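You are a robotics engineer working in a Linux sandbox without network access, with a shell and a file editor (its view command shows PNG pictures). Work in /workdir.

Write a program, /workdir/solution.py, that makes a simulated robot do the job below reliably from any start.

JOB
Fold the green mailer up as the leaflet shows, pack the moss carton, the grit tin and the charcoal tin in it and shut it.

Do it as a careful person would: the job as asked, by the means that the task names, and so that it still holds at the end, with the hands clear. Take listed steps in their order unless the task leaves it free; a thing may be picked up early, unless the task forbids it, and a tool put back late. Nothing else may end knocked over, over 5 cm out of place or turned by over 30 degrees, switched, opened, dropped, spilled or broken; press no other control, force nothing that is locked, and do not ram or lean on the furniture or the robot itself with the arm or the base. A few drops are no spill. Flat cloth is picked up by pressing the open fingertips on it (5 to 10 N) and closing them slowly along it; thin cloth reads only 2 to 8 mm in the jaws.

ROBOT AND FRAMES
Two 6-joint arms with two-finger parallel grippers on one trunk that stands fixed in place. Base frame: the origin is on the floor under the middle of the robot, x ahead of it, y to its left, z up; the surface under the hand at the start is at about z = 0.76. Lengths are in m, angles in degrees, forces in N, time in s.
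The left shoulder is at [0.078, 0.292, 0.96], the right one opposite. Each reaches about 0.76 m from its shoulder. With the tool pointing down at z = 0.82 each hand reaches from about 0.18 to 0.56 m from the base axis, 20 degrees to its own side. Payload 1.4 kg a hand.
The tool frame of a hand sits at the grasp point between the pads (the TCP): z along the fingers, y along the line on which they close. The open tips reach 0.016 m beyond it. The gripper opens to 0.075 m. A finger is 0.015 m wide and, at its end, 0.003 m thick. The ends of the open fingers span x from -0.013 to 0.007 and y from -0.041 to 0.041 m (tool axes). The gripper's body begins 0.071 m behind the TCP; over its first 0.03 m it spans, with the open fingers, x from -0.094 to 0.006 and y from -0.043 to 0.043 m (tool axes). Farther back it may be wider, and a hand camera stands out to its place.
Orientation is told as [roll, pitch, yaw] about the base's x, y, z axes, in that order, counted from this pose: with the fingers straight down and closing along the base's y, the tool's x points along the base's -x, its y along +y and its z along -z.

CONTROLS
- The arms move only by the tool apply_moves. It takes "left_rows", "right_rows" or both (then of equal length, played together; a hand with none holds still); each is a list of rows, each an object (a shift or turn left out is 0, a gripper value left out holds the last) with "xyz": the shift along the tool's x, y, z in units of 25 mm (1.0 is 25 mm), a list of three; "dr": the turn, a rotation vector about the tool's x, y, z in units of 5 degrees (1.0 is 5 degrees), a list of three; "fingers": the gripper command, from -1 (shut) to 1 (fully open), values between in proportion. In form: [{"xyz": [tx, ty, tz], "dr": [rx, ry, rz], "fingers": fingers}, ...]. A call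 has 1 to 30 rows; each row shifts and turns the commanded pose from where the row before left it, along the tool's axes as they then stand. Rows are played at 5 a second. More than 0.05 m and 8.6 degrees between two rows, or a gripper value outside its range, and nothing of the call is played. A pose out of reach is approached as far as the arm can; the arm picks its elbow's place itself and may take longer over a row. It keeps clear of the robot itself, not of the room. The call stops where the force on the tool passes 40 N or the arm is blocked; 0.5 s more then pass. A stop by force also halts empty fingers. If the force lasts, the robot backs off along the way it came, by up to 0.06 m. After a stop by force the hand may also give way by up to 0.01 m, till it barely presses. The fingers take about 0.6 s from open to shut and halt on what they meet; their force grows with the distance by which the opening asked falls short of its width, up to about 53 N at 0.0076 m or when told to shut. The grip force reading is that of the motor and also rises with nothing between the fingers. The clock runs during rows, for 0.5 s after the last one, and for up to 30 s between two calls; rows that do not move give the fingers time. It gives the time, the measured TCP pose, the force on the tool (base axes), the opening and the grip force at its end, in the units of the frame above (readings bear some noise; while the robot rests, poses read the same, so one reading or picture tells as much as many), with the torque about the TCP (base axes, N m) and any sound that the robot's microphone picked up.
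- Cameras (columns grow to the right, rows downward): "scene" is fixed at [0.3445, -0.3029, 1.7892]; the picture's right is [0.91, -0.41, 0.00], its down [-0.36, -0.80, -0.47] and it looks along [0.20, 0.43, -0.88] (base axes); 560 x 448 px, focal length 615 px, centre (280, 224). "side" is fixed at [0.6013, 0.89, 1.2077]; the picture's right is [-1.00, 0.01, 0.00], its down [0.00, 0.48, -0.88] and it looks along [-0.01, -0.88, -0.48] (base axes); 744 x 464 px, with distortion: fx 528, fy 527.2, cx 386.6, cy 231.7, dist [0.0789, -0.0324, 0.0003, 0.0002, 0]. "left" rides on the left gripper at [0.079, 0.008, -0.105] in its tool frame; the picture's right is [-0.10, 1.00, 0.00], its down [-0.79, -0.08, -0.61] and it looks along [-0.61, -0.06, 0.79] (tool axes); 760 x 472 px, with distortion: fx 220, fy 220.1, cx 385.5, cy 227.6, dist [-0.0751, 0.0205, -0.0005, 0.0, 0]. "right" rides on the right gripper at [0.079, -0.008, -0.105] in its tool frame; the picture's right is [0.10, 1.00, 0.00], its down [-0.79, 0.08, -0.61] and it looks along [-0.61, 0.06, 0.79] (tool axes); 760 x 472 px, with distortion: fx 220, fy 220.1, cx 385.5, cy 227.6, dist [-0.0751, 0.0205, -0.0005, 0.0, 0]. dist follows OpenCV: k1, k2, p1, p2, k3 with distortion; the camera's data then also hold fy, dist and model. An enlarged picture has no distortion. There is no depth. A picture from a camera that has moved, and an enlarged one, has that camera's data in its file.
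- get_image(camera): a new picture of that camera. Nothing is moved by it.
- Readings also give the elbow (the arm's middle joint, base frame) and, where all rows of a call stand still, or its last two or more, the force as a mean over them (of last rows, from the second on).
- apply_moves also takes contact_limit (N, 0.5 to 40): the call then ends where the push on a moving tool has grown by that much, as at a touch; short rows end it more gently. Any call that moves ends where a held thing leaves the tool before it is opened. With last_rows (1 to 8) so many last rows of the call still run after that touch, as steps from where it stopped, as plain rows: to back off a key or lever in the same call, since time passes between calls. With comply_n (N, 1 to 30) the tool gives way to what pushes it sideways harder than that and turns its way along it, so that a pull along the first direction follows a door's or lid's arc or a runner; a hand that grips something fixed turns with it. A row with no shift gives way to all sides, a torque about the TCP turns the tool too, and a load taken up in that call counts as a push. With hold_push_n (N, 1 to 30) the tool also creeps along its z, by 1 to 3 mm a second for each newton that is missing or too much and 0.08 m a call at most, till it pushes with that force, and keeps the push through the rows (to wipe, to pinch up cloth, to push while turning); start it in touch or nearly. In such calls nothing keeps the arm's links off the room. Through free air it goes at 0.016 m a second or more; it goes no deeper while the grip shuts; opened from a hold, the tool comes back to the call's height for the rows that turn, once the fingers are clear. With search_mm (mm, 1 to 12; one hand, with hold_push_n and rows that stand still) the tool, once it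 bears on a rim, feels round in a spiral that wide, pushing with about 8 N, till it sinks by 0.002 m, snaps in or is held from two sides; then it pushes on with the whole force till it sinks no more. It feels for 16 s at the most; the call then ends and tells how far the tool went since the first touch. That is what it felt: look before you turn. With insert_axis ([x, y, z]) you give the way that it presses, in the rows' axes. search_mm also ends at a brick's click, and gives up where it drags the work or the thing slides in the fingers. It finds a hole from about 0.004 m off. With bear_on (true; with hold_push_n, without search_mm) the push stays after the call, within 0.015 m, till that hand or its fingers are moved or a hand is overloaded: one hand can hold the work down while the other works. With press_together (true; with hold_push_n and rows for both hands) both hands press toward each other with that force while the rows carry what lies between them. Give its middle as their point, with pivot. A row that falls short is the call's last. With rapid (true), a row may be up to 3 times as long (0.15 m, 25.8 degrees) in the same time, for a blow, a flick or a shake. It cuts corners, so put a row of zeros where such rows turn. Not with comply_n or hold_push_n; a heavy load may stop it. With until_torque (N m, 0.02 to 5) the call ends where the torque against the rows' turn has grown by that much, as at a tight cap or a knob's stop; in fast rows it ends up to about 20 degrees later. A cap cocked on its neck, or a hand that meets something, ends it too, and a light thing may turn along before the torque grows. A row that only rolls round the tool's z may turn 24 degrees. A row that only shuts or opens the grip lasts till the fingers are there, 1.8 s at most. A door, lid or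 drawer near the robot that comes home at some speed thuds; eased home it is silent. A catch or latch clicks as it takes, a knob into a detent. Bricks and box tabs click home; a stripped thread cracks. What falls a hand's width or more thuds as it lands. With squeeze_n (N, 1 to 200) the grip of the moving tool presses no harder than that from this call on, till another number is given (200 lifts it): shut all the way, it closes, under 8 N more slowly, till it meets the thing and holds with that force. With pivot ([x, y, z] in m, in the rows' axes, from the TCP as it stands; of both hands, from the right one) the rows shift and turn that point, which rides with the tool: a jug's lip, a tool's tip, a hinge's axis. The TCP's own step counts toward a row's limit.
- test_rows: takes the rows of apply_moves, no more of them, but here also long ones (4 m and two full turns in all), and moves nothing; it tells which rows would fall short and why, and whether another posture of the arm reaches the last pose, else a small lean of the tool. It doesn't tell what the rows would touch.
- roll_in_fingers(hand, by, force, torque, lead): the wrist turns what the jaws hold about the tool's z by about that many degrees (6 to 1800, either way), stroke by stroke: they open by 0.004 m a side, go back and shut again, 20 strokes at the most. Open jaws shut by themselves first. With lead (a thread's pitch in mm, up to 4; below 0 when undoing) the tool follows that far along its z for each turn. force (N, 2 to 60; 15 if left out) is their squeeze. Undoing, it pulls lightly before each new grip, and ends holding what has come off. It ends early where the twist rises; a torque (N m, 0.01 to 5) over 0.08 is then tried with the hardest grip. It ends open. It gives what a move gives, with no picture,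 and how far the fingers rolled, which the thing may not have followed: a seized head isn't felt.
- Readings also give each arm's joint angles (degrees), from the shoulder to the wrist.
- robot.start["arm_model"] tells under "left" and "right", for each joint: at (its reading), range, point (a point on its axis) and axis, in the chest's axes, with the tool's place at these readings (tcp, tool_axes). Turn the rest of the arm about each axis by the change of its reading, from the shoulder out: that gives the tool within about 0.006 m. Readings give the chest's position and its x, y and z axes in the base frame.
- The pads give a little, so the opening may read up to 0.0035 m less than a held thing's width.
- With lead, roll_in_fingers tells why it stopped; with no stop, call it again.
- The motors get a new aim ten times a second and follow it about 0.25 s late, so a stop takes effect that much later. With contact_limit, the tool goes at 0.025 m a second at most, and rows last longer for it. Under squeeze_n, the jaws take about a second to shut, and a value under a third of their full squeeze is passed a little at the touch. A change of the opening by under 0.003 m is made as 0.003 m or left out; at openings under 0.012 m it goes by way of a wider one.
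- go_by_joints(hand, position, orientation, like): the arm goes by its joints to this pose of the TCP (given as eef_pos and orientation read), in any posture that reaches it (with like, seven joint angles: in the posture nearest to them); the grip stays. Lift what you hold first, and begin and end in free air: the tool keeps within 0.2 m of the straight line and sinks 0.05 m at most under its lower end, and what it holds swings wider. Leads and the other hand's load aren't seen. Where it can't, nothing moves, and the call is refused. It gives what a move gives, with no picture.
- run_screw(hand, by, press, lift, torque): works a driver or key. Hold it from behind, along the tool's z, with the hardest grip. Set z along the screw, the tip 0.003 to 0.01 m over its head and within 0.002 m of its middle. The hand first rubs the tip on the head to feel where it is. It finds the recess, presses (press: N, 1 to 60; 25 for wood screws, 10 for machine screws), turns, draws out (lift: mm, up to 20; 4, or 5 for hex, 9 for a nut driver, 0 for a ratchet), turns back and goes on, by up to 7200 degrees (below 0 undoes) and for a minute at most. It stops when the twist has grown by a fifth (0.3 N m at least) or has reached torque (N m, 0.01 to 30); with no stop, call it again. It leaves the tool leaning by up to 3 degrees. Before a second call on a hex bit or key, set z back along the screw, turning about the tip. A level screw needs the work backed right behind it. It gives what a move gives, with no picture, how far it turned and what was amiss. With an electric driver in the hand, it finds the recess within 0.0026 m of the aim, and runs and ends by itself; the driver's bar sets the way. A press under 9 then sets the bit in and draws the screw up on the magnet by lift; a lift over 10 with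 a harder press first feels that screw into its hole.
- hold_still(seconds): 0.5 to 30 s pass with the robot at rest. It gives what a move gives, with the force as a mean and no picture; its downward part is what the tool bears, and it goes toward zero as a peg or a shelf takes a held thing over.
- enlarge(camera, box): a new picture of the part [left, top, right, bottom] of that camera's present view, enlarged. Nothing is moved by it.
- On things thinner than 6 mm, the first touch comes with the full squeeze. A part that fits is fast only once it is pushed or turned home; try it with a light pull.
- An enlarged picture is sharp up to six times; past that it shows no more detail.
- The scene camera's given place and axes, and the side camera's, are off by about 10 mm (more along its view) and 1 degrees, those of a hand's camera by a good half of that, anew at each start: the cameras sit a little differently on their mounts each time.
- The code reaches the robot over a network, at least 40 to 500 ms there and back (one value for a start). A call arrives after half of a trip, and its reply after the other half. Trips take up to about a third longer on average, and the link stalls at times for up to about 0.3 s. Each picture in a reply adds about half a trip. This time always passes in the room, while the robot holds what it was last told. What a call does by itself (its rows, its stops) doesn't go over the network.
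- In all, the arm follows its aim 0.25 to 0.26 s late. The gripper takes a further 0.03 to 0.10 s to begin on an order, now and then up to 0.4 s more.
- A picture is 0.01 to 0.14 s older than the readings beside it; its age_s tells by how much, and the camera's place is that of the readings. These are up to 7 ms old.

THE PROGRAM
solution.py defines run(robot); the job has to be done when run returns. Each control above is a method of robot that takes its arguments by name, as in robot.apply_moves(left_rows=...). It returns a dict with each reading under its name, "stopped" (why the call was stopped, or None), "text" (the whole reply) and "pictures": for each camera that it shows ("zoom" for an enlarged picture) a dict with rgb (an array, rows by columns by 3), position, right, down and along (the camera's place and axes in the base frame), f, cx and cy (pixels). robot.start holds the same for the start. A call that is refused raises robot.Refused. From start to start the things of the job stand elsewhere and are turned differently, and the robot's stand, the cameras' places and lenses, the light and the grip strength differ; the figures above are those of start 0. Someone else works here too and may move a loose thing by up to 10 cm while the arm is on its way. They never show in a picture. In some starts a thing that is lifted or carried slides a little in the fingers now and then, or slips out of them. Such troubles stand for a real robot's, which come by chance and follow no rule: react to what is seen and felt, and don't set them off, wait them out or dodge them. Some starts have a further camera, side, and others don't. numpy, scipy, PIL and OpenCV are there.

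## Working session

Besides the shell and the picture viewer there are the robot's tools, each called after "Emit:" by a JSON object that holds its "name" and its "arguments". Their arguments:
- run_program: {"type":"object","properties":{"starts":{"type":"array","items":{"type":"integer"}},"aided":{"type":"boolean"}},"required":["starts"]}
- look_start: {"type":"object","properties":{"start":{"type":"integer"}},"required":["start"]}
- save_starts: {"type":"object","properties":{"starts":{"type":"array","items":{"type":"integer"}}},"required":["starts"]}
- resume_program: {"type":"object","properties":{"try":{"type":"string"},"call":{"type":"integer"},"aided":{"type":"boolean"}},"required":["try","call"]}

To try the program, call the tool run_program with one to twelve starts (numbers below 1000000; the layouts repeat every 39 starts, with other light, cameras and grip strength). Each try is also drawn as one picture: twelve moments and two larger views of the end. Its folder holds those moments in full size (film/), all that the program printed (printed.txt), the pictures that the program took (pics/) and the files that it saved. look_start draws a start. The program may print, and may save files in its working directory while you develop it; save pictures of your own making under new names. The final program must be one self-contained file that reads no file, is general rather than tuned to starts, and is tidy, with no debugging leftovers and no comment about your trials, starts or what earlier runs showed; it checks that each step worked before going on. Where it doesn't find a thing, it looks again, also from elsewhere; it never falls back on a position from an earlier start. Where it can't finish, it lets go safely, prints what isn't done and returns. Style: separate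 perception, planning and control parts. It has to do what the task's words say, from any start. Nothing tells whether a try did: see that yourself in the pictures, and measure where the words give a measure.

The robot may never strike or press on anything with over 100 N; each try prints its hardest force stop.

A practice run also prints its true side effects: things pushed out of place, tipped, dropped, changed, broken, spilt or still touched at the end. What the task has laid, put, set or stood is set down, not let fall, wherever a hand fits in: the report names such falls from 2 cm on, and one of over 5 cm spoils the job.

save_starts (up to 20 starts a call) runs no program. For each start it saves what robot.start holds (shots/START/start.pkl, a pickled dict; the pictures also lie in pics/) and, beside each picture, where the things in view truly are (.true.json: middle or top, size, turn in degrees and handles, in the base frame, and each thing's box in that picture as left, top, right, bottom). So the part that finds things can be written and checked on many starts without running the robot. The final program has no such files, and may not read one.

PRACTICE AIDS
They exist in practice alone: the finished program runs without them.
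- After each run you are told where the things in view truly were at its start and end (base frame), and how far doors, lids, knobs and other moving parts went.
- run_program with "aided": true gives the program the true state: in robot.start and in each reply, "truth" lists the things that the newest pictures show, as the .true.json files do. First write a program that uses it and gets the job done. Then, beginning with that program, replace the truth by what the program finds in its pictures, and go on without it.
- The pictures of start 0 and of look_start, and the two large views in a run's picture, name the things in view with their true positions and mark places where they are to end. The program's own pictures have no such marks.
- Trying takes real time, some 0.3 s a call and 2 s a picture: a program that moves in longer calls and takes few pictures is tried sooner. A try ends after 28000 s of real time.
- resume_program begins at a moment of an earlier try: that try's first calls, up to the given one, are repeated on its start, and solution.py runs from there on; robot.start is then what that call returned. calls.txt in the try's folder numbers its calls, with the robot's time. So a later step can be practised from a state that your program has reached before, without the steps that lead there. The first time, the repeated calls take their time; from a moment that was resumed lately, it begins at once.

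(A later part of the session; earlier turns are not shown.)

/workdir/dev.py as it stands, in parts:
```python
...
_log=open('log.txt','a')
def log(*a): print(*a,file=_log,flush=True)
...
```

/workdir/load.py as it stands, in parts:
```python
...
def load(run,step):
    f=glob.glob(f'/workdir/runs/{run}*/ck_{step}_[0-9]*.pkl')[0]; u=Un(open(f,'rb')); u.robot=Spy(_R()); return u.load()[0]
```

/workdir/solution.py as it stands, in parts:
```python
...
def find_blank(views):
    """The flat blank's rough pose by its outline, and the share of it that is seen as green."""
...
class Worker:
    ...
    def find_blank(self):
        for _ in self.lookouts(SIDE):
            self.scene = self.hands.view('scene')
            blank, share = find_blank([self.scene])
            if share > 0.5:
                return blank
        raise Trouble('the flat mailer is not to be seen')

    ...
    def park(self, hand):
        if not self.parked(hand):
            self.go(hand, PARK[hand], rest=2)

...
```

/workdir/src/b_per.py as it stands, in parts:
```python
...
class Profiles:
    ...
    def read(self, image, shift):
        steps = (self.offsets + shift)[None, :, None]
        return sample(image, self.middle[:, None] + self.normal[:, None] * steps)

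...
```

Emit:
{"name": "run_program", "arguments": {"starts": [0,3,7,11,15,20], "aided": true}}

```text
start 0: the program crashed; ended at 0 s after 0 calls; force stops 0; side effects: none; picture: runs/060_start0/film.png
truly, at the start (base frame, m): green mailer middle [0.494, 0.217, 0.721], turned -90.0 degrees; moss carton middle [0.596, -0.098, 0.736], turned 83.0 degrees; green mailer inside top [0.498, 0.217, 0.723], turned -90.0 degrees; grit tin middle [0.514, -0.091, 0.735], turned 91.0 degrees; charcoal tin middle [0.678, -0.104, 0.736], turned 90.0 degrees; plant guide card middle [0.374, -0.631, 0.829], turned -158.0 degrees; clip jar lid middle [0.324, -0.715, 0.879], turned to 220.0 degrees (shut 0.0, open 220.0); paper napkin middle [0.355, -0.658, 0.76], its own corners [[0.435, -0.569, 0.76], [0.265, -0.578, 0.76], [0.274, -0.747, 0.76], [0.444, -0.739, 0.76]], 100% lying open; long tweezers middle [0.422, -0.729, 0.884], turned -159.0 degrees; clip jar middle [0.41, -0.718, 0.843], turned 88.0 degrees; planting stick middle [0.433, -0.729, 0.879], turned -158.0 degrees; crumpled paper towel middle [0.392, -0.727, 0.849], turned -168.0 degrees; clip jar clip middle [0.479, -0.72, 0.882], turned to 150.0 degrees (shut 0.0, open 150.0); plastic beaker middle [0.229, -0.694, 0.801], turned 180.0 degrees; green mailer front wall middle [0.405, 0.217, 0.721], turned to 0.0 degrees (shut 90.0, open 0.0); marble pebble middle [0.169, -0.703, 0.768], turned 7.0 degrees
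truly, at the end (base frame, m): green mailer middle [0.494, 0.217, 0.721], turned -90.0 degrees; moss carton middle [0.596, -0.098, 0.736], turned 83.0 degrees; green mailer inside top [0.498, 0.217, 0.723], turned -90.0 degrees; grit tin middle [0.514, -0.091, 0.735], turned 91.0 degrees; charcoal tin middle [0.678, -0.104, 0.736], turned 90.0 degrees; plant guide card middle [0.374, -0.631, 0.829], turned -158.0 degrees; clip jar lid middle [0.324, -0.715, 0.879], turned to 220.0 degrees (shut 0.0, open 220.0); paper napkin middle [0.355, -0.658, 0.76], its own corners [[0.435, -0.569, 0.76], [0.265, -0.578, 0.76], [0.274, -0.747, 0.76], [0.444, -0.739, 0.76]], 100% lying open; long tweezers middle [0.422, -0.729, 0.884], turned -159.0 degrees; clip jar middle [0.41, -0.718, 0.843], turned 88.0 degrees; planting stick middle [0.433, -0.729, 0.879], turned -158.0 degrees; crumpled paper towel middle [0.392, -0.727, 0.849], turned -168.0 degrees; clip jar clip middle [0.479, -0.72, 0.882], turned to 150.0 degrees (shut 0.0, open 150.0); plastic beaker middle [0.229, -0.694, 0.801], turned 180.0 degrees; green mailer front wall middle [0.405, 0.217, 0.721], turned to 0.0 degrees (shut 90.0, open 0.0); marble pebble middle [0.169, -0.703, 0.768], turned 7.0 degrees
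truly, parts that move: clip jar lid turns from 0 (shut) to 220 (open) degrees: 220 at the start, 220 to 220 on the way, 220 at the end; clip jar clip turns from 0 (shut) to 150 (open) degrees: 150 at the start, 150 to 150 on the way, 150 at the end; green mailer front wall turns from 90 (shut) to 0 (open) degrees: 0 at the start, 0 to 0 on the way, 0 at the end
Traceback (most recent call last):
  File "solution.py", line 2727, in run
    try: JOB.work(); JOB.release(); log('DONE',spy.n,'%.0fs'%spy.t,'real %.0f'%(time.time()-T0))
         ~~~~~~~~^^
  File "solution.py", line 2205, in work
    tries[index] += self.attempt(steps[index])
                    ~~~~~~~~~~~~^^^^^^^^^^^^^^
  File "solution.py", line 2715, in attempt
    log('==',step.goal,R.n,'%.0fs'%R.t,'real %.0f'%(time.time()-T0)); act=step.action
    ~~~^^^^^^^^^^^^^^^^^^^^^^^^^^^^^^^^^^^^^^^^^^^^^^^^^^^^^^^^^^^^^
  File "solution.py", line 2627, in log
    def log(*a): print(*a,file=_log,flush=True)
                 ~~~~~^^^^^^^^^^^^^^^^^^^^^^^^^
TypeError: run.<locals>.<lambda>() got an unexpected keyword argument 'file'

During handling of the above exception, another exception occurred:

Traceback (most recent call last):
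  File "solution.py", line 2729, in run
    except Exception as e: log('GAVE UP',repr(e) if isinstance(e,Trouble) else traceback.format_exc()[-900:])
                           ~~~^^^^^^^^^^^^^^^^^^^^^^^^^^^^^^^^^^^^^^^^^^^^^^^^^^^^^^^^^^^^^^^^^^^^^^^^^^^^^^^
  File "solution.py", line 2627, in log
    def log(*a): print(*a,file=_log,flush=True)
                 ~~~~~^^^^^^^^^^^^^^^^^^^^^^^^^
TypeError: run.<locals>.<lambda>() got an unexpected keyword argument 'file'

start 3: the program crashed; ended at 0 s after 0 calls; force stops 0; side effects: none; picture: runs/060_start3/film.png
truly, at the start (base frame, m): green mailer middle [0.342, 0.125, 0.721], turned -109.0 degrees; moss carton middle [0.452, -0.217, 0.736], turned 143.0 degrees; green mailer inside top [0.346, 0.124, 0.723], turned -109.0 degrees; grit tin middle [0.406, -0.284, 0.735], turned 151.0 degrees; charcoal tin middle [0.498, -0.149, 0.736], turned 150.0 degrees; green mailer front wall middle [0.258, 0.154, 0.721], turned to 0.0 degrees (shut 90.0, open 0.0); green mailer right outer wall middle [0.3, 0.006, 0.721], turned to -0.0 degrees (shut 90.0, open 0.0); green mailer back wall middle [0.426, 0.095, 0.721], turned to -0.0 degrees (shut 90.0, open 0.0); green mailer right front ear middle [0.221, 0.045, 0.721], turned to -0.0 degrees (shut 90.0, open 0.0); green mailer right back ear middle [0.387, -0.013, 0.721], turned to 0.0 degrees (shut 90.0, open 0.0); green mailer right wall top middle [0.288, -0.028, 0.721], turned to 0.0 degrees (shut 90.0, open 0.0); green mailer left outer wall middle [0.383, 0.244, 0.721], turned to -0.0 degrees (shut 90.0, open 0.0); green mailer left front ear middle [0.297, 0.262, 0.721], turned to -0.0 degrees (shut 90.0, open 0.0); green mailer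 right inner wall middle [0.277, -0.061, 0.721], turned to 0.0 degrees (shut 90.0, open 0.0); green mailer left back ear middle [0.463, 0.204, 0.721], turned to 0.0 degrees (shut 90.0, open 0.0); green mailer lid middle [0.508, 0.067, 0.721], turned to -0.0 degrees (shut 90.0, open 0.0)
truly, at the end (base frame, m): green mailer middle [0.342, 0.125, 0.721], turned -109.0 degrees; moss carton middle [0.452, -0.217, 0.736], turned 143.0 degrees; green mailer inside top [0.346, 0.124, 0.723], turned -109.0 degrees; grit tin middle [0.406, -0.284, 0.735], turned 151.0 degrees; charcoal tin middle [0.498, -0.149, 0.736], turned 150.0 degrees; green mailer front wall middle [0.258, 0.154, 0.721], turned to 0.0 degrees (shut 90.0, open 0.0); green mailer right outer wall middle [0.3, 0.006, 0.721], turned to -0.0 degrees (shut 90.0, open 0.0); green mailer back wall middle [0.426, 0.095, 0.721], turned to -0.0 degrees (shut 90.0, open 0.0); green mailer right front ear middle [0.221, 0.045, 0.721], turned to -0.0 degrees (shut 90.0, open 0.0); green mailer right back ear middle [0.387, -0.013, 0.721], turned to 0.0 degrees (shut 90.0, open 0.0); green mailer right wall top middle [0.288, -0.028, 0.721], turned to 0.0 degrees (shut 90.0, open 0.0); green mailer left outer wall middle [0.383, 0.244, 0.721], turned to -0.0 degrees (shut 90.0, open 0.0); green mailer left front ear middle [0.297, 0.262, 0.721], turned to -0.0 degrees (shut 90.0, open 0.0); green mailer right inner wall middle [0.277, -0.061, 0.721], turned to 0.0 degrees (shut 90.0, open 0.0); green mailer left back ear middle [0.463, 0.204, 0.721], turned to 0.0 degrees (shut 90.0, open 0.0); green mailer lid middle [0.508, 0.067, 0.721], turned to -0.0 degrees (shut 90.0, open 0.0)
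truly, parts that move: green mailer front wall turns from 90 (shut) to 0 (open) degrees: 0 at the start, 0 to 0 on the way, 0 at the end; green mailer right outer wall turns from 90 (shut) to 0 (open) degrees: -0 at the start, -0 to -0 on the way, -0 at the end; green mailer back wall turns from 90 (shut) to 0 (open) degrees: -0 at the start, -0 to -0 on the way, -0 at the end; green mailer right front ear turns from 90 (shut) to 0 (open) degrees: -0 at the start, -0 to -0 on the way, -0 at the end; green mailer right back ear turns from 90 (shut) to 0 (open) degrees: 0 at the start, 0 to 0 on the way, 0 at the end; green mailer right wall top turns from 90 (shut) to 0 (open) degrees: 0 at the start, 0 to 0 on the way, 0 at the end; green mailer left outer wall turns from 90 (shut) to 0 (open) degrees: -0 at the start, -0 to -0 on the way, -0 at the end; green mailer left front ear turns from 90 (shut) to 0 (open) degrees: -0 at the start, -0 to -0 on the way, -0 at the end
Traceback (most recent call last):
  File "solution.py", line 2727, in run
    try: JOB.work(); JOB.release(); log('DONE',spy.n,'%.0fs'%spy.t,'real %.0f'%(time.time()-T0))
         ~~~~~~~~^^
  File "solution.py", line 2205, in work
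    tries[index] += self.attempt(steps[index])
                    ~~~~~~~~~~~~^^^^^^^^^^^^^^
  File "solution.py", line 2715, in attempt
    log('==',step.goal,R.n,'%.0fs'%R.t,'real %.0f'%(time.time()-T0)); act=step.action
    ~~~^^^^^^^^^^^^^^^^^^^^^^^^^^^^^^^^^^^^^^^^^^^^^^^^^^^^^^^^^^^^^
  File "solution.py", line 2627, in log
    def log(*a): print(*a,file=_log,flush=True)
                 ~~~~~^^^^^^^^^^^^^^^^^^^^^^^^^
TypeError: run.<locals>.<lambda>() got an unexpected keyword argument 'file'

During handling of the above exception, another exception occurred:

Traceback (most recent call last):
  File "solution.py", line 2729, in run
    except Exception as e: log('GAVE UP',repr(e) if isinstance(e,Trouble) else traceback.format_exc()[-900:])
                           ~~~^^^^^^^^^^^^^^^^^^^^^^^^^^^^^^^^^^^^^^^^^^^^^^^^^^^^^^^^^^^^^^^^^^^^^^^^^^^^^^^
  File "solution.py", line 2627, in log
    def log(*a): print(*a,file=_log,flush=True)
                 ~~~~~^^^^^^^^^^^^^^^^^^^^^^^^^
TypeError: run.<locals>.<lambda>() got an unexpected keyword argument 'file'

start 7: the program crashed; ended at 0 s after 0 calls; force stops 0; side effects: none; picture: runs/060_start7/film.png
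truly, at the start (base frame, m): green mailer middle [0.433, 0.141, 0.721], turned -29.0 degrees; moss carton middle [0.467, -0.271, 0.736], turned -51.0 degrees; green mailer inside top [0.434, 0.144, 0.723], turned -29.0 degrees; grit tin middle [0.528, -0.216, 0.735], turned -43.0 degrees; charcoal tin middle [0.406, -0.325, 0.736], turned -44.0 degrees; green mailer front wall middle [0.389, 0.063, 0.721], turned to 0.0 degrees (shut 90.0, open 0.0); green mailer left front ear middle [0.289, 0.12, 0.721], turned to -0.0 degrees (shut 90.0, open 0.0); green mailer left outer wall middle [0.322, 0.202, 0.721], turned to -0.0 degrees (shut 90.0, open 0.0); green mailer left wall top middle [0.291, 0.219, 0.721], turned to -0.0 degrees (shut 90.0, open 0.0); green mailer right front ear middle [0.49, 0.008, 0.721], turned to -0.0 degrees (shut 90.0, open 0.0); green mailer left inner wall middle [0.26, 0.236, 0.721], turned to -0.0 degrees (shut 90.0, open 0.0); green mailer left back ear middle [0.375, 0.273, 0.721], turned to 0.0 degrees (shut 90.0, open 0.0); green mailer back wall middle [0.476, 0.219, 0.721], turned to -0.0 degrees (shut 90.0, open 0.0); green mailer right outer wall middle [0.543, 0.079, 0.721], turned to -0.0 degrees (shut 90.0, open 0.0); green mailer right wall top middle [0.574, 0.062, 0.721], turned to 0.0 degrees (shut 90.0, open 0.0); green mailer right back ear middle [0.576, 0.161, 0.721], turned to 0.0 degrees (shut 90.0, open 0.0)
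truly, at the end (base frame, m): green mailer middle [0.433, 0.141, 0.721], turned -29.0 degrees; moss carton middle [0.467, -0.271, 0.736], turned -51.0 degrees; green mailer inside top [0.434, 0.144, 0.723], turned -29.0 degrees; grit tin middle [0.528, -0.216, 0.735], turned -43.0 degrees; charcoal tin middle [0.406, -0.325, 0.736], turned -44.0 degrees; green mailer front wall middle [0.389, 0.063, 0.721], turned to 0.0 degrees (shut 90.0, open 0.0); green mailer left front ear middle [0.289, 0.12, 0.721], turned to -0.0 degrees (shut 90.0, open 0.0); green mailer left outer wall middle [0.322, 0.202, 0.721], turned to -0.0 degrees (shut 90.0, open 0.0); green mailer left wall top middle [0.291, 0.219, 0.721], turned to -0.0 degrees (shut 90.0, open 0.0); green mailer right front ear middle [0.49, 0.008, 0.721], turned to -0.0 degrees (shut 90.0, open 0.0); green mailer left inner wall middle [0.26, 0.236, 0.721], turned to -0.0 degrees (shut 90.0, open 0.0); green mailer left back ear middle [0.375, 0.273, 0.721], turned to 0.0 degrees (shut 90.0, open 0.0); green mailer back wall middle [0.476, 0.219, 0.721], turned to -0.0 degrees (shut 90.0, open 0.0); green mailer right outer wall middle [0.543, 0.079, 0.721], turned to -0.0 degrees (shut 90.0, open 0.0); green mailer right wall top middle [0.574, 0.062, 0.721], turned to 0.0 degrees (shut 90.0, open 0.0); green mailer right back ear middle [0.576, 0.161, 0.721], turned to 0.0 degrees (shut 90.0, open 0.0)
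truly, parts that move: green mailer front wall turns from 90 (shut) to 0 (open) degrees: 0 at the start, 0 to 0 on the way, 0 at the end; green mailer left front ear turns from 90 (shut) to 0 (open) degrees: -0 at the start, -0 to -0 on the way, -0 at the end; green mailer left outer wall turns from 90 (shut) to 0 (open) degrees: -0 at the start, -0 to -0 on the way, -0 at the end; green mailer left wall top turns from 90 (shut) to 0 (open) degrees: -0 at the start, -0 to -0 on the way, -0 at the end; green mailer right front ear turns from 90 (shut) to 0 (open) degrees: -0 at the start, -0 to -0 on the way, -0 at the end; green mailer left inner wall turns from 90 (shut) to 0 (open) degrees: -0 at the start, -0 to -0 on the way, -0 at the end; green mailer left back ear turns from 90 (shut) to 0 (open) degrees: 0 at the start, 0 to 0 on the way, 0 at the end; green mailer back wall turns from 90 (shut) to 0 (open) degrees: -0 at the start, -0 to -0 on the way, -0 at the end
Traceback (most recent call last):
  File "solution.py", line 2727, in run
    try: JOB.work(); JOB.release(); log('DONE',spy.n,'%.0fs'%spy.t,'real %.0f'%(time.time()-T0))
         ~~~~~~~~^^
  File "solution.py", line 2205, in work
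    tries[index] += self.attempt(steps[index])
                    ~~~~~~~~~~~~^^^^^^^^^^^^^^
  File "solution.py", line 2715, in attempt
    log('==',step.goal,R.n,'%.0fs'%R.t,'real %.0f'%(time.time()-T0)); act=step.action
    ~~~^^^^^^^^^^^^^^^^^^^^^^^^^^^^^^^^^^^^^^^^^^^^^^^^^^^^^^^^^^^^^
  File "solution.py", line 2627, in log
    def log(*a): print(*a,file=_log,flush=True)
                 ~~~~~^^^^^^^^^^^^^^^^^^^^^^^^^
TypeError: run.<locals>.<lambda>() got an unexpected keyword argument 'file'

During handling of the above exception, another exception occurred:

Traceback (most recent call last):
  File "solution.py", line 2729, in run
    except Exception as e: log('GAVE UP',repr(e) if isinstance(e,Trouble) else traceback.format_exc()[-900:])
                           ~~~^^^^^^^^^^^^^^^^^^^^^^^^^^^^^^^^^^^^^^^^^^^^^^^^^^^^^^^^^^^^^^^^^^^^^^^^^^^^^^^
  File "solution.py", line 2627, in log
    def log(*a): print(*a,file=_log,flush=True)
                 ~~~~~^^^^^^^^^^^^^^^^^^^^^^^^^
TypeError: run.<locals>.<lambda>() got an unexpected keyword argument 'file'

start 11: the program crashed; ended at 0 s after 0 calls; force stops 0; side effects: none; picture: runs/060_start11/film.png
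truly, at the start (base frame, m): green mailer middle [0.362, 0.157, 0.721], turned -102.0 degrees; moss carton middle [0.433, -0.202, 0.736], turned -33.0 degrees; green mailer inside top [0.366, 0.156, 0.723], turned -102.0 degrees; grit tin middle [0.474, -0.131, 0.735], turned -25.0 degrees; charcoal tin middle [0.392, -0.273, 0.736], turned -26.0 degrees; goods tray middle [0.433, -0.202, 0.725], turned -30.0 degrees; green mailer back wall middle [0.449, 0.139, 0.721], turned to -0.0 degrees (shut 90.0, open 0.0); green mailer front wall middle [0.275, 0.174, 0.721], turned to 0.0 degrees (shut 90.0, open 0.0); green mailer right outer wall middle [0.336, 0.033, 0.721], turned to -0.0 degrees (shut 90.0, open 0.0); green mailer left outer wall middle [0.387, 0.28, 0.721], turned to -0.0 degrees (shut 90.0, open 0.0); green mailer right inner wall middle [0.322, -0.037, 0.721], turned to 0.0 degrees (shut 90.0, open 0.0); green mailer right back ear middle [0.424, 0.026, 0.721], turned to 0.0 degrees (shut 90.0, open 0.0); green mailer left back ear middle [0.471, 0.252, 0.721], turned to 0.0 degrees (shut 90.0, open 0.0); green mailer right front ear middle [0.253, 0.062, 0.721], turned to -0.0 degrees (shut 90.0, open 0.0); green mailer left front ear middle [0.299, 0.287, 0.721], turned to -0.0 degrees (shut 90.0, open 0.0); green mailer right wall top middle [0.329, -0.002, 0.721], turned to 0.0 degrees (shut 90.0, open 0.0)
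truly, at the end (base frame, m): green mailer middle [0.362, 0.157, 0.721], turned -102.0 degrees; moss carton middle [0.433, -0.202, 0.736], turned -33.0 degrees; green mailer inside top [0.366, 0.156, 0.723], turned -102.0 degrees; grit tin middle [0.474, -0.131, 0.735], turned -25.0 degrees; charcoal tin middle [0.392, -0.273, 0.736], turned -26.0 degrees; goods tray middle [0.433, -0.202, 0.725], turned -30.0 degrees; green mailer back wall middle [0.449, 0.139, 0.721], turned to -0.0 degrees (shut 90.0, open 0.0); green mailer front wall middle [0.275, 0.174, 0.721], turned to 0.0 degrees (shut 90.0, open 0.0); green mailer right outer wall middle [0.336, 0.033, 0.721], turned to -0.0 degrees (shut 90.0, open 0.0); green mailer left outer wall middle [0.387, 0.28, 0.721], turned to -0.0 degrees (shut 90.0, open 0.0); green mailer right inner wall middle [0.322, -0.037, 0.721], turned to 0.0 degrees (shut 90.0, open 0.0); green mailer right back ear middle [0.424, 0.026, 0.721], turned to 0.0 degrees (shut 90.0, open 0.0); green mailer left back ear middle [0.471, 0.252, 0.721], turned to 0.0 degrees (shut 90.0, open 0.0); green mailer right front ear middle [0.253, 0.062, 0.721], turned to -0.0 degrees (shut 90.0, open 0.0); green mailer left front ear middle [0.299, 0.287, 0.721], turned to -0.0 degrees (shut 90.0, open 0.0); green mailer right wall top middle [0.329, -0.002, 0.721], turned to 0.0 degrees (shut 90.0, open 0.0)
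truly, parts that move: green mailer back wall turns from 90 (shut) to 0 (open) degrees: -0 at the start, -0 to -0 on the way, -0 at the end; green mailer front wall turns from 90 (shut) to 0 (open) degrees: 0 at the start, 0 to 0 on the way, 0 at the end; green mailer right outer wall turns from 90 (shut) to 0 (open) degrees: -0 at the start, -0 to -0 on the way, -0 at the end; green mailer left outer wall turns from 90 (shut) to 0 (open) degrees: -0 at the start, -0 to -0 on the way, -0 at the end; green mailer right inner wall turns from 90 (shut) to 0 (open) degrees: 0 at the start, 0 to 0 on the way, 0 at the end; green mailer right back ear turns from 90 (shut) to 0 (open) degrees: 0 at the start, 0 to 0 on the way, 0 at the end; green mailer left back ear turns from 90 (shut) to 0 (open) degrees: 0 at the start, 0 to 0 on the way, 0 at the end; green mailer right front ear turns from 90 (shut) to 0 (open) degrees: -0 at the start, -0 to -0 on the way, -0 at the end
Traceback (most recent call last):
  File "solution.py", line 2727, in run
    try: JOB.work(); JOB.release(); log('DONE',spy.n,'%.0fs'%spy.t,'real %.0f'%(time.time()-T0))
         ~~~~~~~~^^
  File "solution.py", line 2205, in work
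    tries[index] += self.attempt(steps[index])
                    ~~~~~~~~~~~~^^^^^^^^^^^^^^
  File "solution.py", line 2715, in attempt
    log('==',step.goal,R.n,'%.0fs'%R.t,'real %.0f'%(time.time()-T0)); act=step.action
    ~~~^^^^^^^^^^^^^^^^^^^^^^^^^^^^^^^^^^^^^^^^^^^^^^^^^^^^^^^^^^^^^
  File "solution.py", line 2627, in log
    def log(*a): print(*a,file=_log,flush=True)
                 ~~~~~^^^^^^^^^^^^^^^^^^^^^^^^^
TypeError: run.<locals>.<lambda>() got an unexpected keyword argument 'file'

During handling of the above exception, another exception occurred:

Traceback (most recent call last):
  File "solution.py", line 2729, in run
    except Exception as e: log('GAVE UP',repr(e) if isinstance(e,Trouble) else traceback.format_exc()[-900:])
                           ~~~^^^^^^^^^^^^^^^^^^^^^^^^^^^^^^^^^^^^^^^^^^^^^^^^^^^^^^^^^^^^^^^^^^^^^^^^^^^^^^^
  File "solution.py", line 2627, in log
    def log(*a): print(*a,file=_log,flush=True)
                 ~~~~~^^^^^^^^^^^^^^^^^^^^^^^^^
TypeError: run.<locals>.<lambda>() got an unexpected keyword argument 'file'

start 15: the program crashed; ended at 0 s after 0 calls; force stops 0; side effects: none; picture: runs/060_start15/film.png
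truly, at the start (base frame, m): green mailer middle [0.3, 0.289, 0.721], turned -96.0 degrees; moss carton middle [0.314, -0.078, 0.736], turned -110.0 degrees; green mailer inside top [0.304, 0.289, 0.723], turned -96.0 degrees; grit tin middle [0.393, -0.101, 0.735], turned -102.0 degrees; charcoal tin middle [0.236, -0.054, 0.736], turned -103.0 degrees; plant guide card middle [0.174, -0.631, 0.829], turned -158.0 degrees; green mailer front wall middle [0.212, 0.299, 0.721], turned to 0.0 degrees (shut 90.0, open 0.0); green mailer back wall middle [0.389, 0.279, 0.721], turned to -0.0 degrees (shut 90.0, open 0.0); green mailer right outer wall middle [0.286, 0.164, 0.721], turned to -0.0 degrees (shut 90.0, open 0.0); green mailer right front ear middle [0.2, 0.184, 0.721], turned to -0.0 degrees (shut 90.0, open 0.0); green mailer right back ear middle [0.375, 0.165, 0.721], turned to 0.0 degrees (shut 90.0, open 0.0); green mailer right wall top middle [0.282, 0.128, 0.721], turned to 0.0 degrees (shut 90.0, open 0.0); green mailer left outer wall middle [0.314, 0.414, 0.721], turned to -0.0 degrees (shut 90.0, open 0.0); clip jar clip middle [0.279, -0.72, 0.882], turned to 150.0 degrees (shut 0.0, open 150.0); green mailer left front ear middle [0.225, 0.413, 0.721], turned to -0.0 degrees (shut 90.0, open 0.0); green mailer left back ear middle [0.4, 0.394, 0.721], turned to 0.0 degrees (shut 90.0, open 0.0)
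truly, at the end (base frame, m): green mailer middle [0.3, 0.289, 0.721], turned -96.0 degrees; moss carton middle [0.314, -0.078, 0.736], turned -110.0 degrees; green mailer inside top [0.304, 0.289, 0.723], turned -96.0 degrees; grit tin middle [0.393, -0.101, 0.735], turned -102.0 degrees; charcoal tin middle [0.236, -0.054, 0.736], turned -103.0 degrees; plant guide card middle [0.174, -0.631, 0.829], turned -158.0 degrees; green mailer front wall middle [0.212, 0.299, 0.721], turned to 0.0 degrees (shut 90.0, open 0.0); green mailer back wall middle [0.389, 0.279, 0.721], turned to -0.0 degrees (shut 90.0, open 0.0); green mailer right outer wall middle [0.286, 0.164, 0.721], turned to -0.0 degrees (shut 90.0, open 0.0); green mailer right front ear middle [0.2, 0.184, 0.721], turned to -0.0 degrees (shut 90.0, open 0.0); green mailer right back ear middle [0.375, 0.165, 0.721], turned to 0.0 degrees (shut 90.0, open 0.0); green mailer right wall top middle [0.282, 0.128, 0.721], turned to 0.0 degrees (shut 90.0, open 0.0); green mailer left outer wall middle [0.314, 0.414, 0.721], turned to -0.0 degrees (shut 90.0, open 0.0); clip jar clip middle [0.279, -0.72, 0.882], turned to 150.0 degrees (shut 0.0, open 150.0); green mailer left front ear middle [0.225, 0.413, 0.721], turned to -0.0 degrees (shut 90.0, open 0.0); green mailer left back ear middle [0.4, 0.394, 0.721], turned to 0.0 degrees (shut 90.0, open 0.0)
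truly, parts that move: green mailer front wall turns from 90 (shut) to 0 (open) degrees: 0 at the start, 0 to 0 on the way, 0 at the end; green mailer back wall turns from 90 (shut) to 0 (open) degrees: -0 at the start, -0 to -0 on the way, -0 at the end; green mailer right outer wall turns from 90 (shut) to 0 (open) degrees: -0 at the start, -0 to -0 on the way, -0 at the end; green mailer right front ear turns from 90 (shut) to 0 (open) degrees: -0 at the start, -0 to -0 on the way, -0 at the end; green mailer right back ear turns from 90 (shut) to 0 (open) degrees: 0 at the start, 0 to 0 on the way, 0 at the end; green mailer right wall top turns from 90 (shut) to 0 (open) degrees: 0 at the start, 0 to 0 on the way, 0 at the end; green mailer left outer wall turns from 90 (shut) to 0 (open) degrees: -0 at the start, -0 to -0 on the way, -0 at the end; clip jar clip turns from 0 (shut) to 150 (open) degrees: 150 at the start, 150 to 150 on the way, 150 at the end
Traceback (most recent call last):
  File "solution.py", line 2727, in run
    try: JOB.work(); JOB.release(); log('DONE',spy.n,'%.0fs'%spy.t,'real %.0f'%(time.time()-T0))
         ~~~~~~~~^^
  File "solution.py", line 2205, in work
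    tries[index] += self.attempt(steps[index])
                    ~~~~~~~~~~~~^^^^^^^^^^^^^^
  File "solution.py", line 2715, in attempt
    log('==',step.goal,R.n,'%.0fs'%R.t,'real %.0f'%(time.time()-T0)); act=step.action
    ~~~^^^^^^^^^^^^^^^^^^^^^^^^^^^^^^^^^^^^^^^^^^^^^^^^^^^^^^^^^^^^^
  File "solution.py", line 2627, in log
    def log(*a): print(*a,file=_log,flush=True)
                 ~~~~~^^^^^^^^^^^^^^^^^^^^^^^^^
TypeError: run.<locals>.<lambda>() got an unexpected keyword argument 'file'

During handling of the above exception, another exception occurred:

Traceback (most recent call last):
  File "solution.py", line 2729, in run
    except Exception as e: log('GAVE UP',repr(e) if isinstance(e,Trouble) else traceback.format_exc()[-900:])
                           ~~~^^^^^^^^^^^^^^^^^^^^^^^^^^^^^^^^^^^^^^^^^^^^^^^^^^^^^^^^^^^^^^^^^^^^^^^^^^^^^^^
  File "solution.py", line 2627, in log
    def log(*a): print(*a,file=_log,flush=True)
                 ~~~~~^^^^^^^^^^^^^^^^^^^^^^^^^
TypeError: run.<locals>.<lambda>() got an unexpected keyword argument 'file'

start 20: the program crashed; ended at 0 s after 0 calls; force stops 0; side effects: none; picture: runs/060_start20/film.png
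truly, at the start (base frame, m): green mailer middle [0.402, 0.104, 0.721], turned -87.0 degrees; moss carton middle [0.341, -0.272, 0.736], turned 6.0 degrees; green mailer inside top [0.406, 0.104, 0.723], turned -87.0 degrees; grit tin middle [0.328, -0.191, 0.735], turned 14.0 degrees; charcoal tin middle [0.353, -0.353, 0.736], turned 13.0 degrees; green mailer front wall middle [0.314, 0.099, 0.721], turned to 0.0 degrees (shut 90.0, open 0.0); green mailer right front ear middle [0.321, -0.016, 0.721], turned to -0.0 degrees (shut 90.0, open 0.0); green mailer right outer wall middle [0.409, -0.022, 0.721], turned to -0.0 degrees (shut 90.0, open 0.0); goods tray middle [0.341, -0.272, 0.725], turned 9.0 degrees; green mailer left front ear middle [0.308, 0.214, 0.721], turned to -0.0 degrees (shut 90.0, open 0.0); green mailer right wall top middle [0.411, -0.058, 0.721], turned to 0.0 degrees (shut 90.0, open 0.0); green mailer right inner wall middle [0.413, -0.093, 0.721], turned to 0.0 degrees (shut 90.0, open 0.0); green mailer left outer wall middle [0.395, 0.23, 0.721], turned to -0.0 degrees (shut 90.0, open 0.0); green mailer back wall middle [0.491, 0.109, 0.721], turned to -0.0 degrees (shut 90.0, open 0.0); green mailer right back ear middle [0.496, -0.006, 0.721], turned to 0.0 degrees (shut 90.0, open 0.0); green mailer left wall top middle [0.393, 0.266, 0.721], turned to 0.0 degrees (shut 90.0, open 0.0)
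truly, at the end (base frame, m): green mailer middle [0.402, 0.104, 0.721], turned -87.0 degrees; moss carton middle [0.341, -0.272, 0.736], turned 6.0 degrees; green mailer inside top [0.406, 0.104, 0.723], turned -87.0 degrees; grit tin middle [0.328, -0.191, 0.735], turned 14.0 degrees; charcoal tin middle [0.353, -0.353, 0.736], turned 13.0 degrees; green mailer front wall middle [0.314, 0.099, 0.721], turned to 0.0 degrees (shut 90.0, open 0.0); green mailer right front ear middle [0.321, -0.016, 0.721], turned to -0.0 degrees (shut 90.0, open 0.0); green mailer right outer wall middle [0.409, -0.022, 0.721], turned to -0.0 degrees (shut 90.0, open 0.0); goods tray middle [0.341, -0.272, 0.725], turned 9.0 degrees; green mailer left front ear middle [0.308, 0.214, 0.721], turned to -0.0 degrees (shut 90.0, open 0.0); green mailer right wall top middle [0.411, -0.058, 0.721], turned to 0.0 degrees (shut 90.0, open 0.0); green mailer right inner wall middle [0.413, -0.093, 0.721], turned to 0.0 degrees (shut 90.0, open 0.0); green mailer left outer wall middle [0.395, 0.23, 0.721], turned to -0.0 degrees (shut 90.0, open 0.0); green mailer back wall middle [0.491, 0.109, 0.721], turned to -0.0 degrees (shut 90.0, open 0.0); green mailer right back ear middle [0.496, -0.006, 0.721], turned to 0.0 degrees (shut 90.0, open 0.0); green mailer left wall top middle [0.393, 0.266, 0.721], turned to 0.0 degrees (shut 90.0, open 0.0)
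truly, parts that move: green mailer front wall turns from 90 (shut) to 0 (open) degrees: 0 at the start, 0 to 0 on the way, 0 at the end; green mailer right front ear turns from 90 (shut) to 0 (open) degrees: -0 at the start, -0 to -0 on the way, -0 at the end; green mailer right outer wall turns from 90 (shut) to 0 (open) degrees: -0 at the start, -0 to -0 on the way, -0 at the end; green mailer left front ear turns from 90 (shut) to 0 (open) degrees: -0 at the start, -0 to -0 on the way, -0 at the end; green mailer right wall top turns from 90 (shut) to 0 (open) degrees: 0 at the start, 0 to 0 on the way, 0 at the end; green mailer right inner wall turns from 90 (shut) to 0 (open) degrees: 0 at the start, 0 to 0 on the way, 0 at the end; green mailer left outer wall turns from 90 (shut) to 0 (open) degrees: -0 at the start, -0 to -0 on the way, -0 at the end; green mailer back wall turns from 90 (shut) to 0 (open) degrees: -0 at the start, -0 to -0 on the way, -0 at the end
Traceback (most recent call last):
  File "solution.py", line 2727, in run
    try: JOB.work(); JOB.release(); log('DONE',spy.n,'%.0fs'%spy.t,'real %.0f'%(time.time()-T0))
         ~~~~~~~~^^
  File "solution.py", line 2205, in work
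    tries[index] += self.attempt(steps[index])
                    ~~~~~~~~~~~~^^^^^^^^^^^^^^
  File "solution.py", line 2715, in attempt
    log('==',step.goal,R.n,'%.0fs'%R.t,'real %.0f'%(time.time()-T0)); act=step.action
    ~~~^^^^^^^^^^^^^^^^^^^^^^^^^^^^^^^^^^^^^^^^^^^^^^^^^^^^^^^^^^^^^
  File "solution.py", line 2627, in log
    def log(*a): print(*a,file=_log,flush=True)
                 ~~~~~^^^^^^^^^^^^^^^^^^^^^^^^^
TypeError: run.<locals>.<lambda>() got an unexpected keyword argument 'file'

During handling of the above exception, another exception occurred:

Traceback (most recent call last):
  File "solution.py", line 2729, in run
    except Exception as e: log('GAVE UP',repr(e) if isinstance(e,Trouble) else traceback.format_exc()[-900:])
                           ~~~^^^^^^^^^^^^^^^^^^^^^^^^^^^^^^^^^^^^^^^^^^^^^^^^^^^^^^^^^^^^^^^^^^^^^^^^^^^^^^^
  File "solution.py", line 2627, in log
    def log(*a): print(*a,file=_log,flush=True)
                 ~~~~~^^^^^^^^^^^^^^^^^^^^^^^^^
TypeError: run.<locals>.<lambda>() got an unexpected keyword argument 'file'
```

```bash
cd /workdir; ls runs | tail -8
```

```text
058_start22
059_start22
060_start0
060_start11
060_start15
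060_start20
060_start3
060_start7
```

```bash
cd /workdir; python3 - <<'E'
s=open('dev.py').read()
s=s.replace("def log(*a): print(*a,file=_log,flush=True)","def log(*a): _log.write(' '.join(map(str,a))+'\\n'); _log.flush()")
open('dev.py','w').write(s)
E
cat fake.py; cat fall; cat load.py
```

```text
# offline kinematic stand-in: python3 fake.py STARTS [-v] [-e] [-mSEED]
import sys,pickle,time,traceback,glob
exec(''.join(open(f).read() for f in sorted(glob.glob('src/*.py'))))
from scipy.spatial.transform import Rotation as Rot
np.set_printoptions(suppress=True,linewidth=200,precision=1)
L=pickle.load(open('layouts.pkl','rb')); V='-v' in sys.argv; SEED=[int(a[2:]) for a in sys.argv if a.startswith('-m')]
def angles_of(R,m):
    R=m.pose[:3,:3].T@R@Arm.DOWN; a=Rot.from_matrix(R).as_euler('YXZ',degrees=True); return np.round([-a[0],a[1],a[2]]).astype(int).tolist()
class FakeHands(Hands):
    t=0; thing=.0025
    def put(s,h,T,op):
        e=Rot.from_matrix(T[:3,:3]@Arm.DOWN).as_euler('xyz',degrees=True); s.reading=dict(s.reading); s.reading.update({h+'_orientation':e,h+'_eef_pos':T[:3,3],h+'_opening':max(op,s.thing)})
    def view(s,*a): return None
    def play(s,steps,rest=2,**o):
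        s.t+=.2*(max(map(len,steps.values()))+rest)+.8
        for h,a in steps.items():
            for q,op in a:
                T=s.arms[h].forward(q); d=difference(s.aim[h],T); assert norm(d[:3])<.05 and norm(d[3:])<8.6,d
                s.aim[h]=T; s.opening[h]=op
            s.put(h,T,op)
    def follow(s,*st,**k):
        Hands.follow(s,*st,**k)
        if any(x.ways[-1].point is PALM for x in st): s.clicks+=2
        for x in st: a=s.arms[x.hand]; q=a.joints_at(x.poses[-1]); s.put(x.hand,a.forward(q-a.SAG*sum(a.torques(q,-x.ways[-1].push))),x.ways[-1].opening)
def locate_good(v,n,p,*a): j.hands.thing=GOODS[n][1]; return p,1
class FakeJob(Job):
    def look(s,*a,**k):
        if not s.hands.laden: s.hands.thing=.0025
    def find_goods(s): pass
    def survey(s):
        for h in SIDE: s.park(h)
        s.mailer=Mailer(s.lay['blank']); s.planner.room=Room(s.lay['front'],s.lay['left']); s.room.tray=s.lay['tray']; s.hands.cameras['scene']=1
        s.room.goods={n:frame(turn(Z,y),[*c[:2],.726]) for n,(c,y) in s.lay['goods'].items()}
        g=np.random.default_rng([*SEED,st])
        while SEED:
            m=s.mailer.moved(frame(place=[*unit(g.normal(0,1,2))*g.uniform(.04,.1),0])@s.mailer.pose@frame(turn(Z,g.normal(0,10)))); o=EDGES.placed(m,Z)[0]
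            if s.room.clearance(m)>0 and m.pose[0,3]>s.room.front+.06 and o[:,0].max()<s.room.front+.55 and o[:,1].max()<s.room.left+.02: s.mailer=m; break
    def go(s,hand,pose,*a,**k):
        Job.go(s,hand,pose,*a,**k)
    def approach(s,st):
        if V: print('    ',st.hand[0],np.round(carry(inverse(s.mailer.pose),st.ways[1].place)*1000),angles_of(st.rotation,s.mailer),'m %.1f'%(st.margin*1000))
        s.worst=min(s.worst,st.margin); Job.approach(s,st)
    def pick_up(s,n,st): s.worst=min(s.worst,st.margin); return Job.pick_up(s,n,st)
    def put_down(s,n,st,k): s.worst=min(s.worst,st.margin); s.note+='' if k else '*'; return Job.put_down(s,n,st,k)
    def attempt(s,step):
        s.worst=.099; t=time.time(); s.note=''; act=step.action
        def action():
            try: act()
            except Trouble as e:
                s.note+='!'+traceback.extract_tb(sys.exc_info()[2])[-2].name+':'+traceback.extract_tb(sys.exc_info()[2])[-1].name
                if '-e' in sys.argv:
                    for a in CALLS[-2:]: P('  !',step.goal,a[0],explain(s.planner,*a))
                raise
        if V: P(step.goal)
        r=Job.attempt(s,step._replace(action=action)); t=time.time()-t
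        if s.note or s.worst<-.003 or t>6: out.append('%s%s%s%s'%(''.join(w[0] for w in step.goal.split() if w!='the')[:4],s.note,'' if s.worst>-.003 else '%.0f'%(s.worst*1000),'/%.0fs'%t if t>6 else ''))
        return r
def explain(p,hand,ways,choices,other=None):
    arm=p.arms[hand]; R=choices[0]; T={}
    for i,w in enumerate(ways):
        P=w.poses(R); q=arm.joints_at(P); T[i,'reach']=np.minimum(arm.leeway(arm.motor_aim(P,w.push,w.point)),arm.leeway(q))/1000-.005
        q=np.nan_to_num(q); c,r=arm.balls(q,w.opening); need=r+p.keep
        for n,b in zip(['table','beam','bench','rtab','leaf','tray'],[p.room.table]+p.room.around+p.room.on_tray):
            T[i,n]=(b.gaps(c)-need)[:,FINGERS if 'table' in w.touch and n in('table','tray') else 0:].min(1)
        for n,f in w.mailer.frames.items():
            l=(c-f[:3,3])@f[:3,:3]; g=np.hypot(np.maximum(PANELS[n].outside(l),0),l[...,2])-CARD/2-need
            if n not in w.touch: T[i,n+'/f']=g[:,:FINGERS].min(1)
            T[i,n]=g[:,FINGERS:].min(1)
        if other is not None: T[i,'arm']=sphere_gaps(c,r,*other)-p.APART
    K=list(T); M=np.array([T[k] for k in K]); b=M.min(0).argmax()
    return 'best %s: '%angles_of(R[b],ways[0].mailer)+' '.join('%d:%s=%.0f'%(*K[i],M[i,b]*1000) for i in np.argsort(M[:,b])[:5])
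_st=Planner.strokes; CALLS=[]
def strokes(p,*a):
    CALLS.append(a); return _st(p,*a)
Planner.strokes=strokes
P=print
if not V: print=lambda *a,**k:None
class R:
    def hold_still(s,seconds): j.hands.t+=seconds; return j.hands.reading
for st in map(int,sys.argv[1].split(',')):
    r=R(); r.start=pickle.load(open(f'shots/{st}/start.pkl','rb')); j=FakeJob(r); j.hands.__class__=FakeHands; j.lay=L[st]; out=[]
    try: j.work(); j.release()
    except Trouble as e: out.append('FAILED %s'%e)
    P(st,np.round(j.mailer.pose[:2,3]*1000),'%.0fs'%j.hands.t,' '.join(out),flush=True)
#!/bin/bash
export OMP_NUM_THREADS=1
(python3 fake.py 0,2,4,6,8,10,12,14,16,18,20,22,24 "$@" > f1.txt 2>&1 & python3 fake.py 1,3,5,7,9,11,13,15,17,19,21,23 "$@" > f2.txt 2>&1; wait); cat f1.txt f2.txt | cut -c1-220
# offline: from load import *; job=load('019_start9','lay_out')
import sys,pickle,glob,io,os
_src=''.join(open(f).read() for f in sorted(glob.glob('/workdir/src/*.py')))
LAST='';VERBOSE=False;CHECK=''
exec(_src+open('/workdir/dev.py').read().replace("open('log.txt','a')","sys.stdout"))
class _R:
    start={}; Refused=Exception
def load(run,step):
    f=glob.glob(f'/workdir/runs/{run}*/ck_{step}_[0-9]*.pkl')[0]; u=Un(open(f,'rb')); u.robot=Spy(_R()); return u.load()[0]
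```

```bash
cd /workdir; ./mk "lift the lid" 260; mkdir -p /tmp/devtest && cd /tmp/devtest && rm -f * && cat > /tmp/devtest.py <<'E'
import pickle,json,runpy,sys,numpy as np,glob
G=runpy.run_path('/workdir/solution.py'); G=G['run'].__globals__
from scipy.spatial.transform import Rotation as Rot
st=pickle.load(open('/workdir/shots/3/start.pkl','rb'))
tr=json.load(open(glob.glob('/workdir/shots/3/**/*scene.true.json',recursive=True)[0]))
tr=tr if isinstance(tr,list) else tr.get('things',tr)
class R:
    Refused=ValueError
    def __init__(s): s.start=dict(st,truth=tr); s.r={k:v for k,v in st.items() if k!='pictures'}; s.r['stopped']=None; s.r['text']=''
    def apply_moves(s,**k):
        H=G['JOB'].hands; s.r=dict(s.r); s.r['time_s']+=3
        for h in('left','right'):
            T=H.aim[h]; s.r[h+'_eef_pos']=T[:3,3]; s.r[h+'_orientation']=Rot.from_matrix(T[:3,:3]@G['Arm'].DOWN).as_euler('xyz',degrees=True); s.r[h+'_opening']=max(H.opening[h],.0025)
        return s.r
    def hold_still(s,seconds): return s.r
    def get_image(s,camera): return dict(s.r,pictures={camera:st['pictures'][camera]},truth=tr)
    def enlarge(s,camera,box): return dict(s.r,pictures={'zoom':st['pictures'][camera]},truth=tr)
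J=G['Job']
def survey(s):
    for h in('left','right'): s.park(h)
    s.mailer=s.find_blank(); s.hands.cameras['scene']=s.scene.pose
if len(sys.argv)>1: J.survey=survey
G['run'](R())
E
export OMP_NUM_THREADS=1; timeout 250 python3 /tmp/devtest.py; cat log.txt | cut -c1-200 | head -20; rm log.txt; timeout 300 python3 /tmp/devtest.py x;  cat log.txt | cut -c1-200 | head -50; ls -la
```

```text
== find the mailer and the goods 0 0s real 0
   KEY 1 arm_model {'left': {'at': [33.44, 20.4, 0.0, 83.4, 76.3, 90.27, 33.5], 'range': [[-148.0, 173.0], [-88.0, 118.0], [0.0, 0.0], [2.0, 175.0], [-88.0, 88.0], [2.0, 178.0], [-118.0, 118.0]], 'poi
   TXT 1 
   KEY 2 arm_model {'left': {'at': [33.44, 20.4, 0.0, 83.4, 76.3, 90.27, 33.5], 'range': [[-148.0, 173.0], [-88.0, 118.0], [0.0, 0.0], [2.0, 175.0], [-88.0, 88.0], [2.0, 178.0], [-118.0, 118.0]], 'poi
   TXT 2 
   KEY 4 arm_model {'left': {'at': [33.44, 20.4, 0.0, 83.4, 76.3, 90.27, 33.5], 'range': [[-148.0, 173.0], [-88.0, 118.0], [0.0, 0.0], [2.0, 175.0], [-88.0, 88.0], [2.0, 178.0], [-118.0, 118.0]], 'poi
   TXT 4 
   KEY 6 arm_model {'left': {'at': [33.44, 20.4, 0.0, 83.4, 76.3, 90.27, 33.5], 'range': [[-148.0, 173.0], [-88.0, 118.0], [0.0, 0.0], [2.0, 175.0], [-88.0, 88.0], [2.0, 178.0], [-118.0, 118.0]], 'poi
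   TXT 6 
   KEY 8 arm_model {'left': {'at': [33.44, 20.4, 0.0, 83.4, 76.3, 90.27, 33.5], 'range': [[-148.0, 173.0], [-88.0, 118.0], [0.0, 0.0], [2.0, 175.0], [-88.0, 88.0], [2.0, 178.0], [-118.0, 118.0]], 'poi
   TXT 8 
   KEY 10 arm_model {'left': {'at': [33.44, 20.4, 0.0, 83.4, 76.3, 90.27, 33.5], 'range': [[-148.0, 173.0], [-88.0, 118.0], [0.0, 0.0], [2.0, 175.0], [-88.0, 88.0], [2.0, 178.0], [-118.0, 118.0]], 'po
   TXT 10 
   KEY 12 arm_model {'left': {'at': [33.44, 20.4, 0.0, 83.4, 76.3, 90.27, 33.5], 'range': [[-148.0, 173.0], [-88.0, 118.0], [0.0, 0.0], [2.0, 175.0], [-88.0, 88.0], [2.0, 178.0], [-118.0, 118.0]], 'po
   TXT 12 
   KEY 14 arm_model {'left': {'at': [33.44, 20.4, 0.0, 83.4, 76.3, 90.27, 33.5], 'range': [[-148.0, 173.0], [-88.0, 118.0], [0.0, 0.0], [2.0, 175.0], [-88.0, 88.0], [2.0, 178.0], [-118.0, 118.0]], 'po
   TXT 14 
   KEY 16 arm_model {'left': {'at': [33.44, 20.4, 0.0, 83.4, 76.3, 90.27, 33.5], 'range': [[-148.0, 173.0], [-88.0, 118.0], [0.0, 0.0], [2.0, 175.0], [-88.0, 88.0], [2.0, 178.0], [-118.0, 118.0]], 'po
   TXT 16 
   KEY 18 arm_model {'left': {'at': [33.44, 20.4, 0.0, 83.4, 76.3, 90.27, 33.5], 'range': [[-148.0, 173.0], [-88.0, 118.0], [0.0, 0.0], [2.0, 175.0], [-88.0, 88.0], [2.0, 178.0], [-118.0, 118.0]], 'po
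== find the mailer and the goods 0 0s real 0
   KEY 1 arm_model {'left': {'at': [33.44, 20.4, 0.0, 83.4, 76.3, 90.27, 33.5], 'range': [[-148.0, 173.0], [-88.0, 118.0], [0.0, 0.0], [2.0, 175.0], [-88.0, 88.0], [2.0, 178.0], [-118.0, 118.0]], 'poi
   TXT 1 
   KEY 2 arm_model {'left': {'at': [33.44, 20.4, 0.0, 83.4, 76.3, 90.27, 33.5], 'range': [[-148.0, 173.0], [-88.0, 118.0], [0.0, 0.0], [2.0, 175.0], [-88.0, 88.0], [2.0, 178.0], [-118.0, 118.0]], 'poi
   TXT 2 
  gauge [29.7 -0.3  0.   0.   0.   1. ] table 0.248 0.538
8 6s LOOK ag0.24 [370 115] -18 e0.0/0.0 mv0  
FAILED 8 Trouble('the mailer is not seen as it should be') ['take_stock', 'look', 'look']
== find the mailer and the goods 8 6s real 3
13 6s LOOK ag0.24 [370 115] -18 e0.0/0.0 mv0  
FAILED 13 Trouble('the mailer is not seen as it should be') ['take_stock', 'look', 'look']
== find the mailer and the goods 13 6s real 5
18 6s LOOK ag0.24 [370 115] -18 e0.0/0.0 mv0  
FAILED 18 Trouble('the mailer is not seen as it should be') ['take_stock', 'look', 'look']
== find the mailer and the goods 18 6s real 7
23 6s LOOK ag0.24 [370 115] -18 e0.0/0.0 mv0  
FAILED 23 Trouble('the mailer is not seen as it should be') ['take_stock', 'look', 'look']
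== find the mailer and the goods 23 6s real 9
28 6s LOOK ag0.24 [370 115] -18 e0.0/0.0 mv0  
FAILED 28 Trouble('the mailer is not seen as it should be') ['take_stock', 'look', 'look']
== find the mailer and the goods 28 6s real 12
33 6s LOOK ag0.24 [370 115] -18 e0.0/0.0 mv0  
FAILED 33 Trouble('the mailer is not seen as it should be') ['take_stock', 'look', 'look']
GAVE UP Trouble('could not find the mailer and the goods')
total 8776
drwxr-xr-x 2 agent agent   4096 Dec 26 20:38 .
drwxrwxrwt 5 root  root    4096 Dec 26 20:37 ..
-rw-r--r-- 1 agent agent 765413 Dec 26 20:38 ck_0.pkl
-rw-r--r-- 1 agent agent 770604 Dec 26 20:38 ck_13.pkl
-rw-r--r-- 1 agent agent 770604 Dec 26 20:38 ck_18.pkl
-rw-r--r-- 1 agent agent 770604 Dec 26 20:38 ck_23.pkl
-rw-r--r-- 1 agent agent 770604 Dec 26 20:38 ck_28.pkl
-rw-r--r-- 1 agent agent 770922 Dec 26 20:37 ck_38.pkl
-rw-r--r-- 1 agent agent 770922 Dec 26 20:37 ck_43.pkl
-rw-r--r-- 1 agent agent 770922 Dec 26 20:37 ck_48.pkl
-rw-r--r-- 1 agent agent 770922 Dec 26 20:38 ck_53.pkl
-rw-r--r-- 1 agent agent 770922 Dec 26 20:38 ck_58.pkl
-rw-r--r-- 1 agent agent 770604 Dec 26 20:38 ck_8.pkl
-rw-r--r-- 1 agent agent   4114 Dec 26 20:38 log.txt
-rw-r--r-- 1 agent agent 460584 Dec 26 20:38 looks.pkl
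```

```bash
cd /workdir; rm -rf runs/060*
```

```text
(no output)
```

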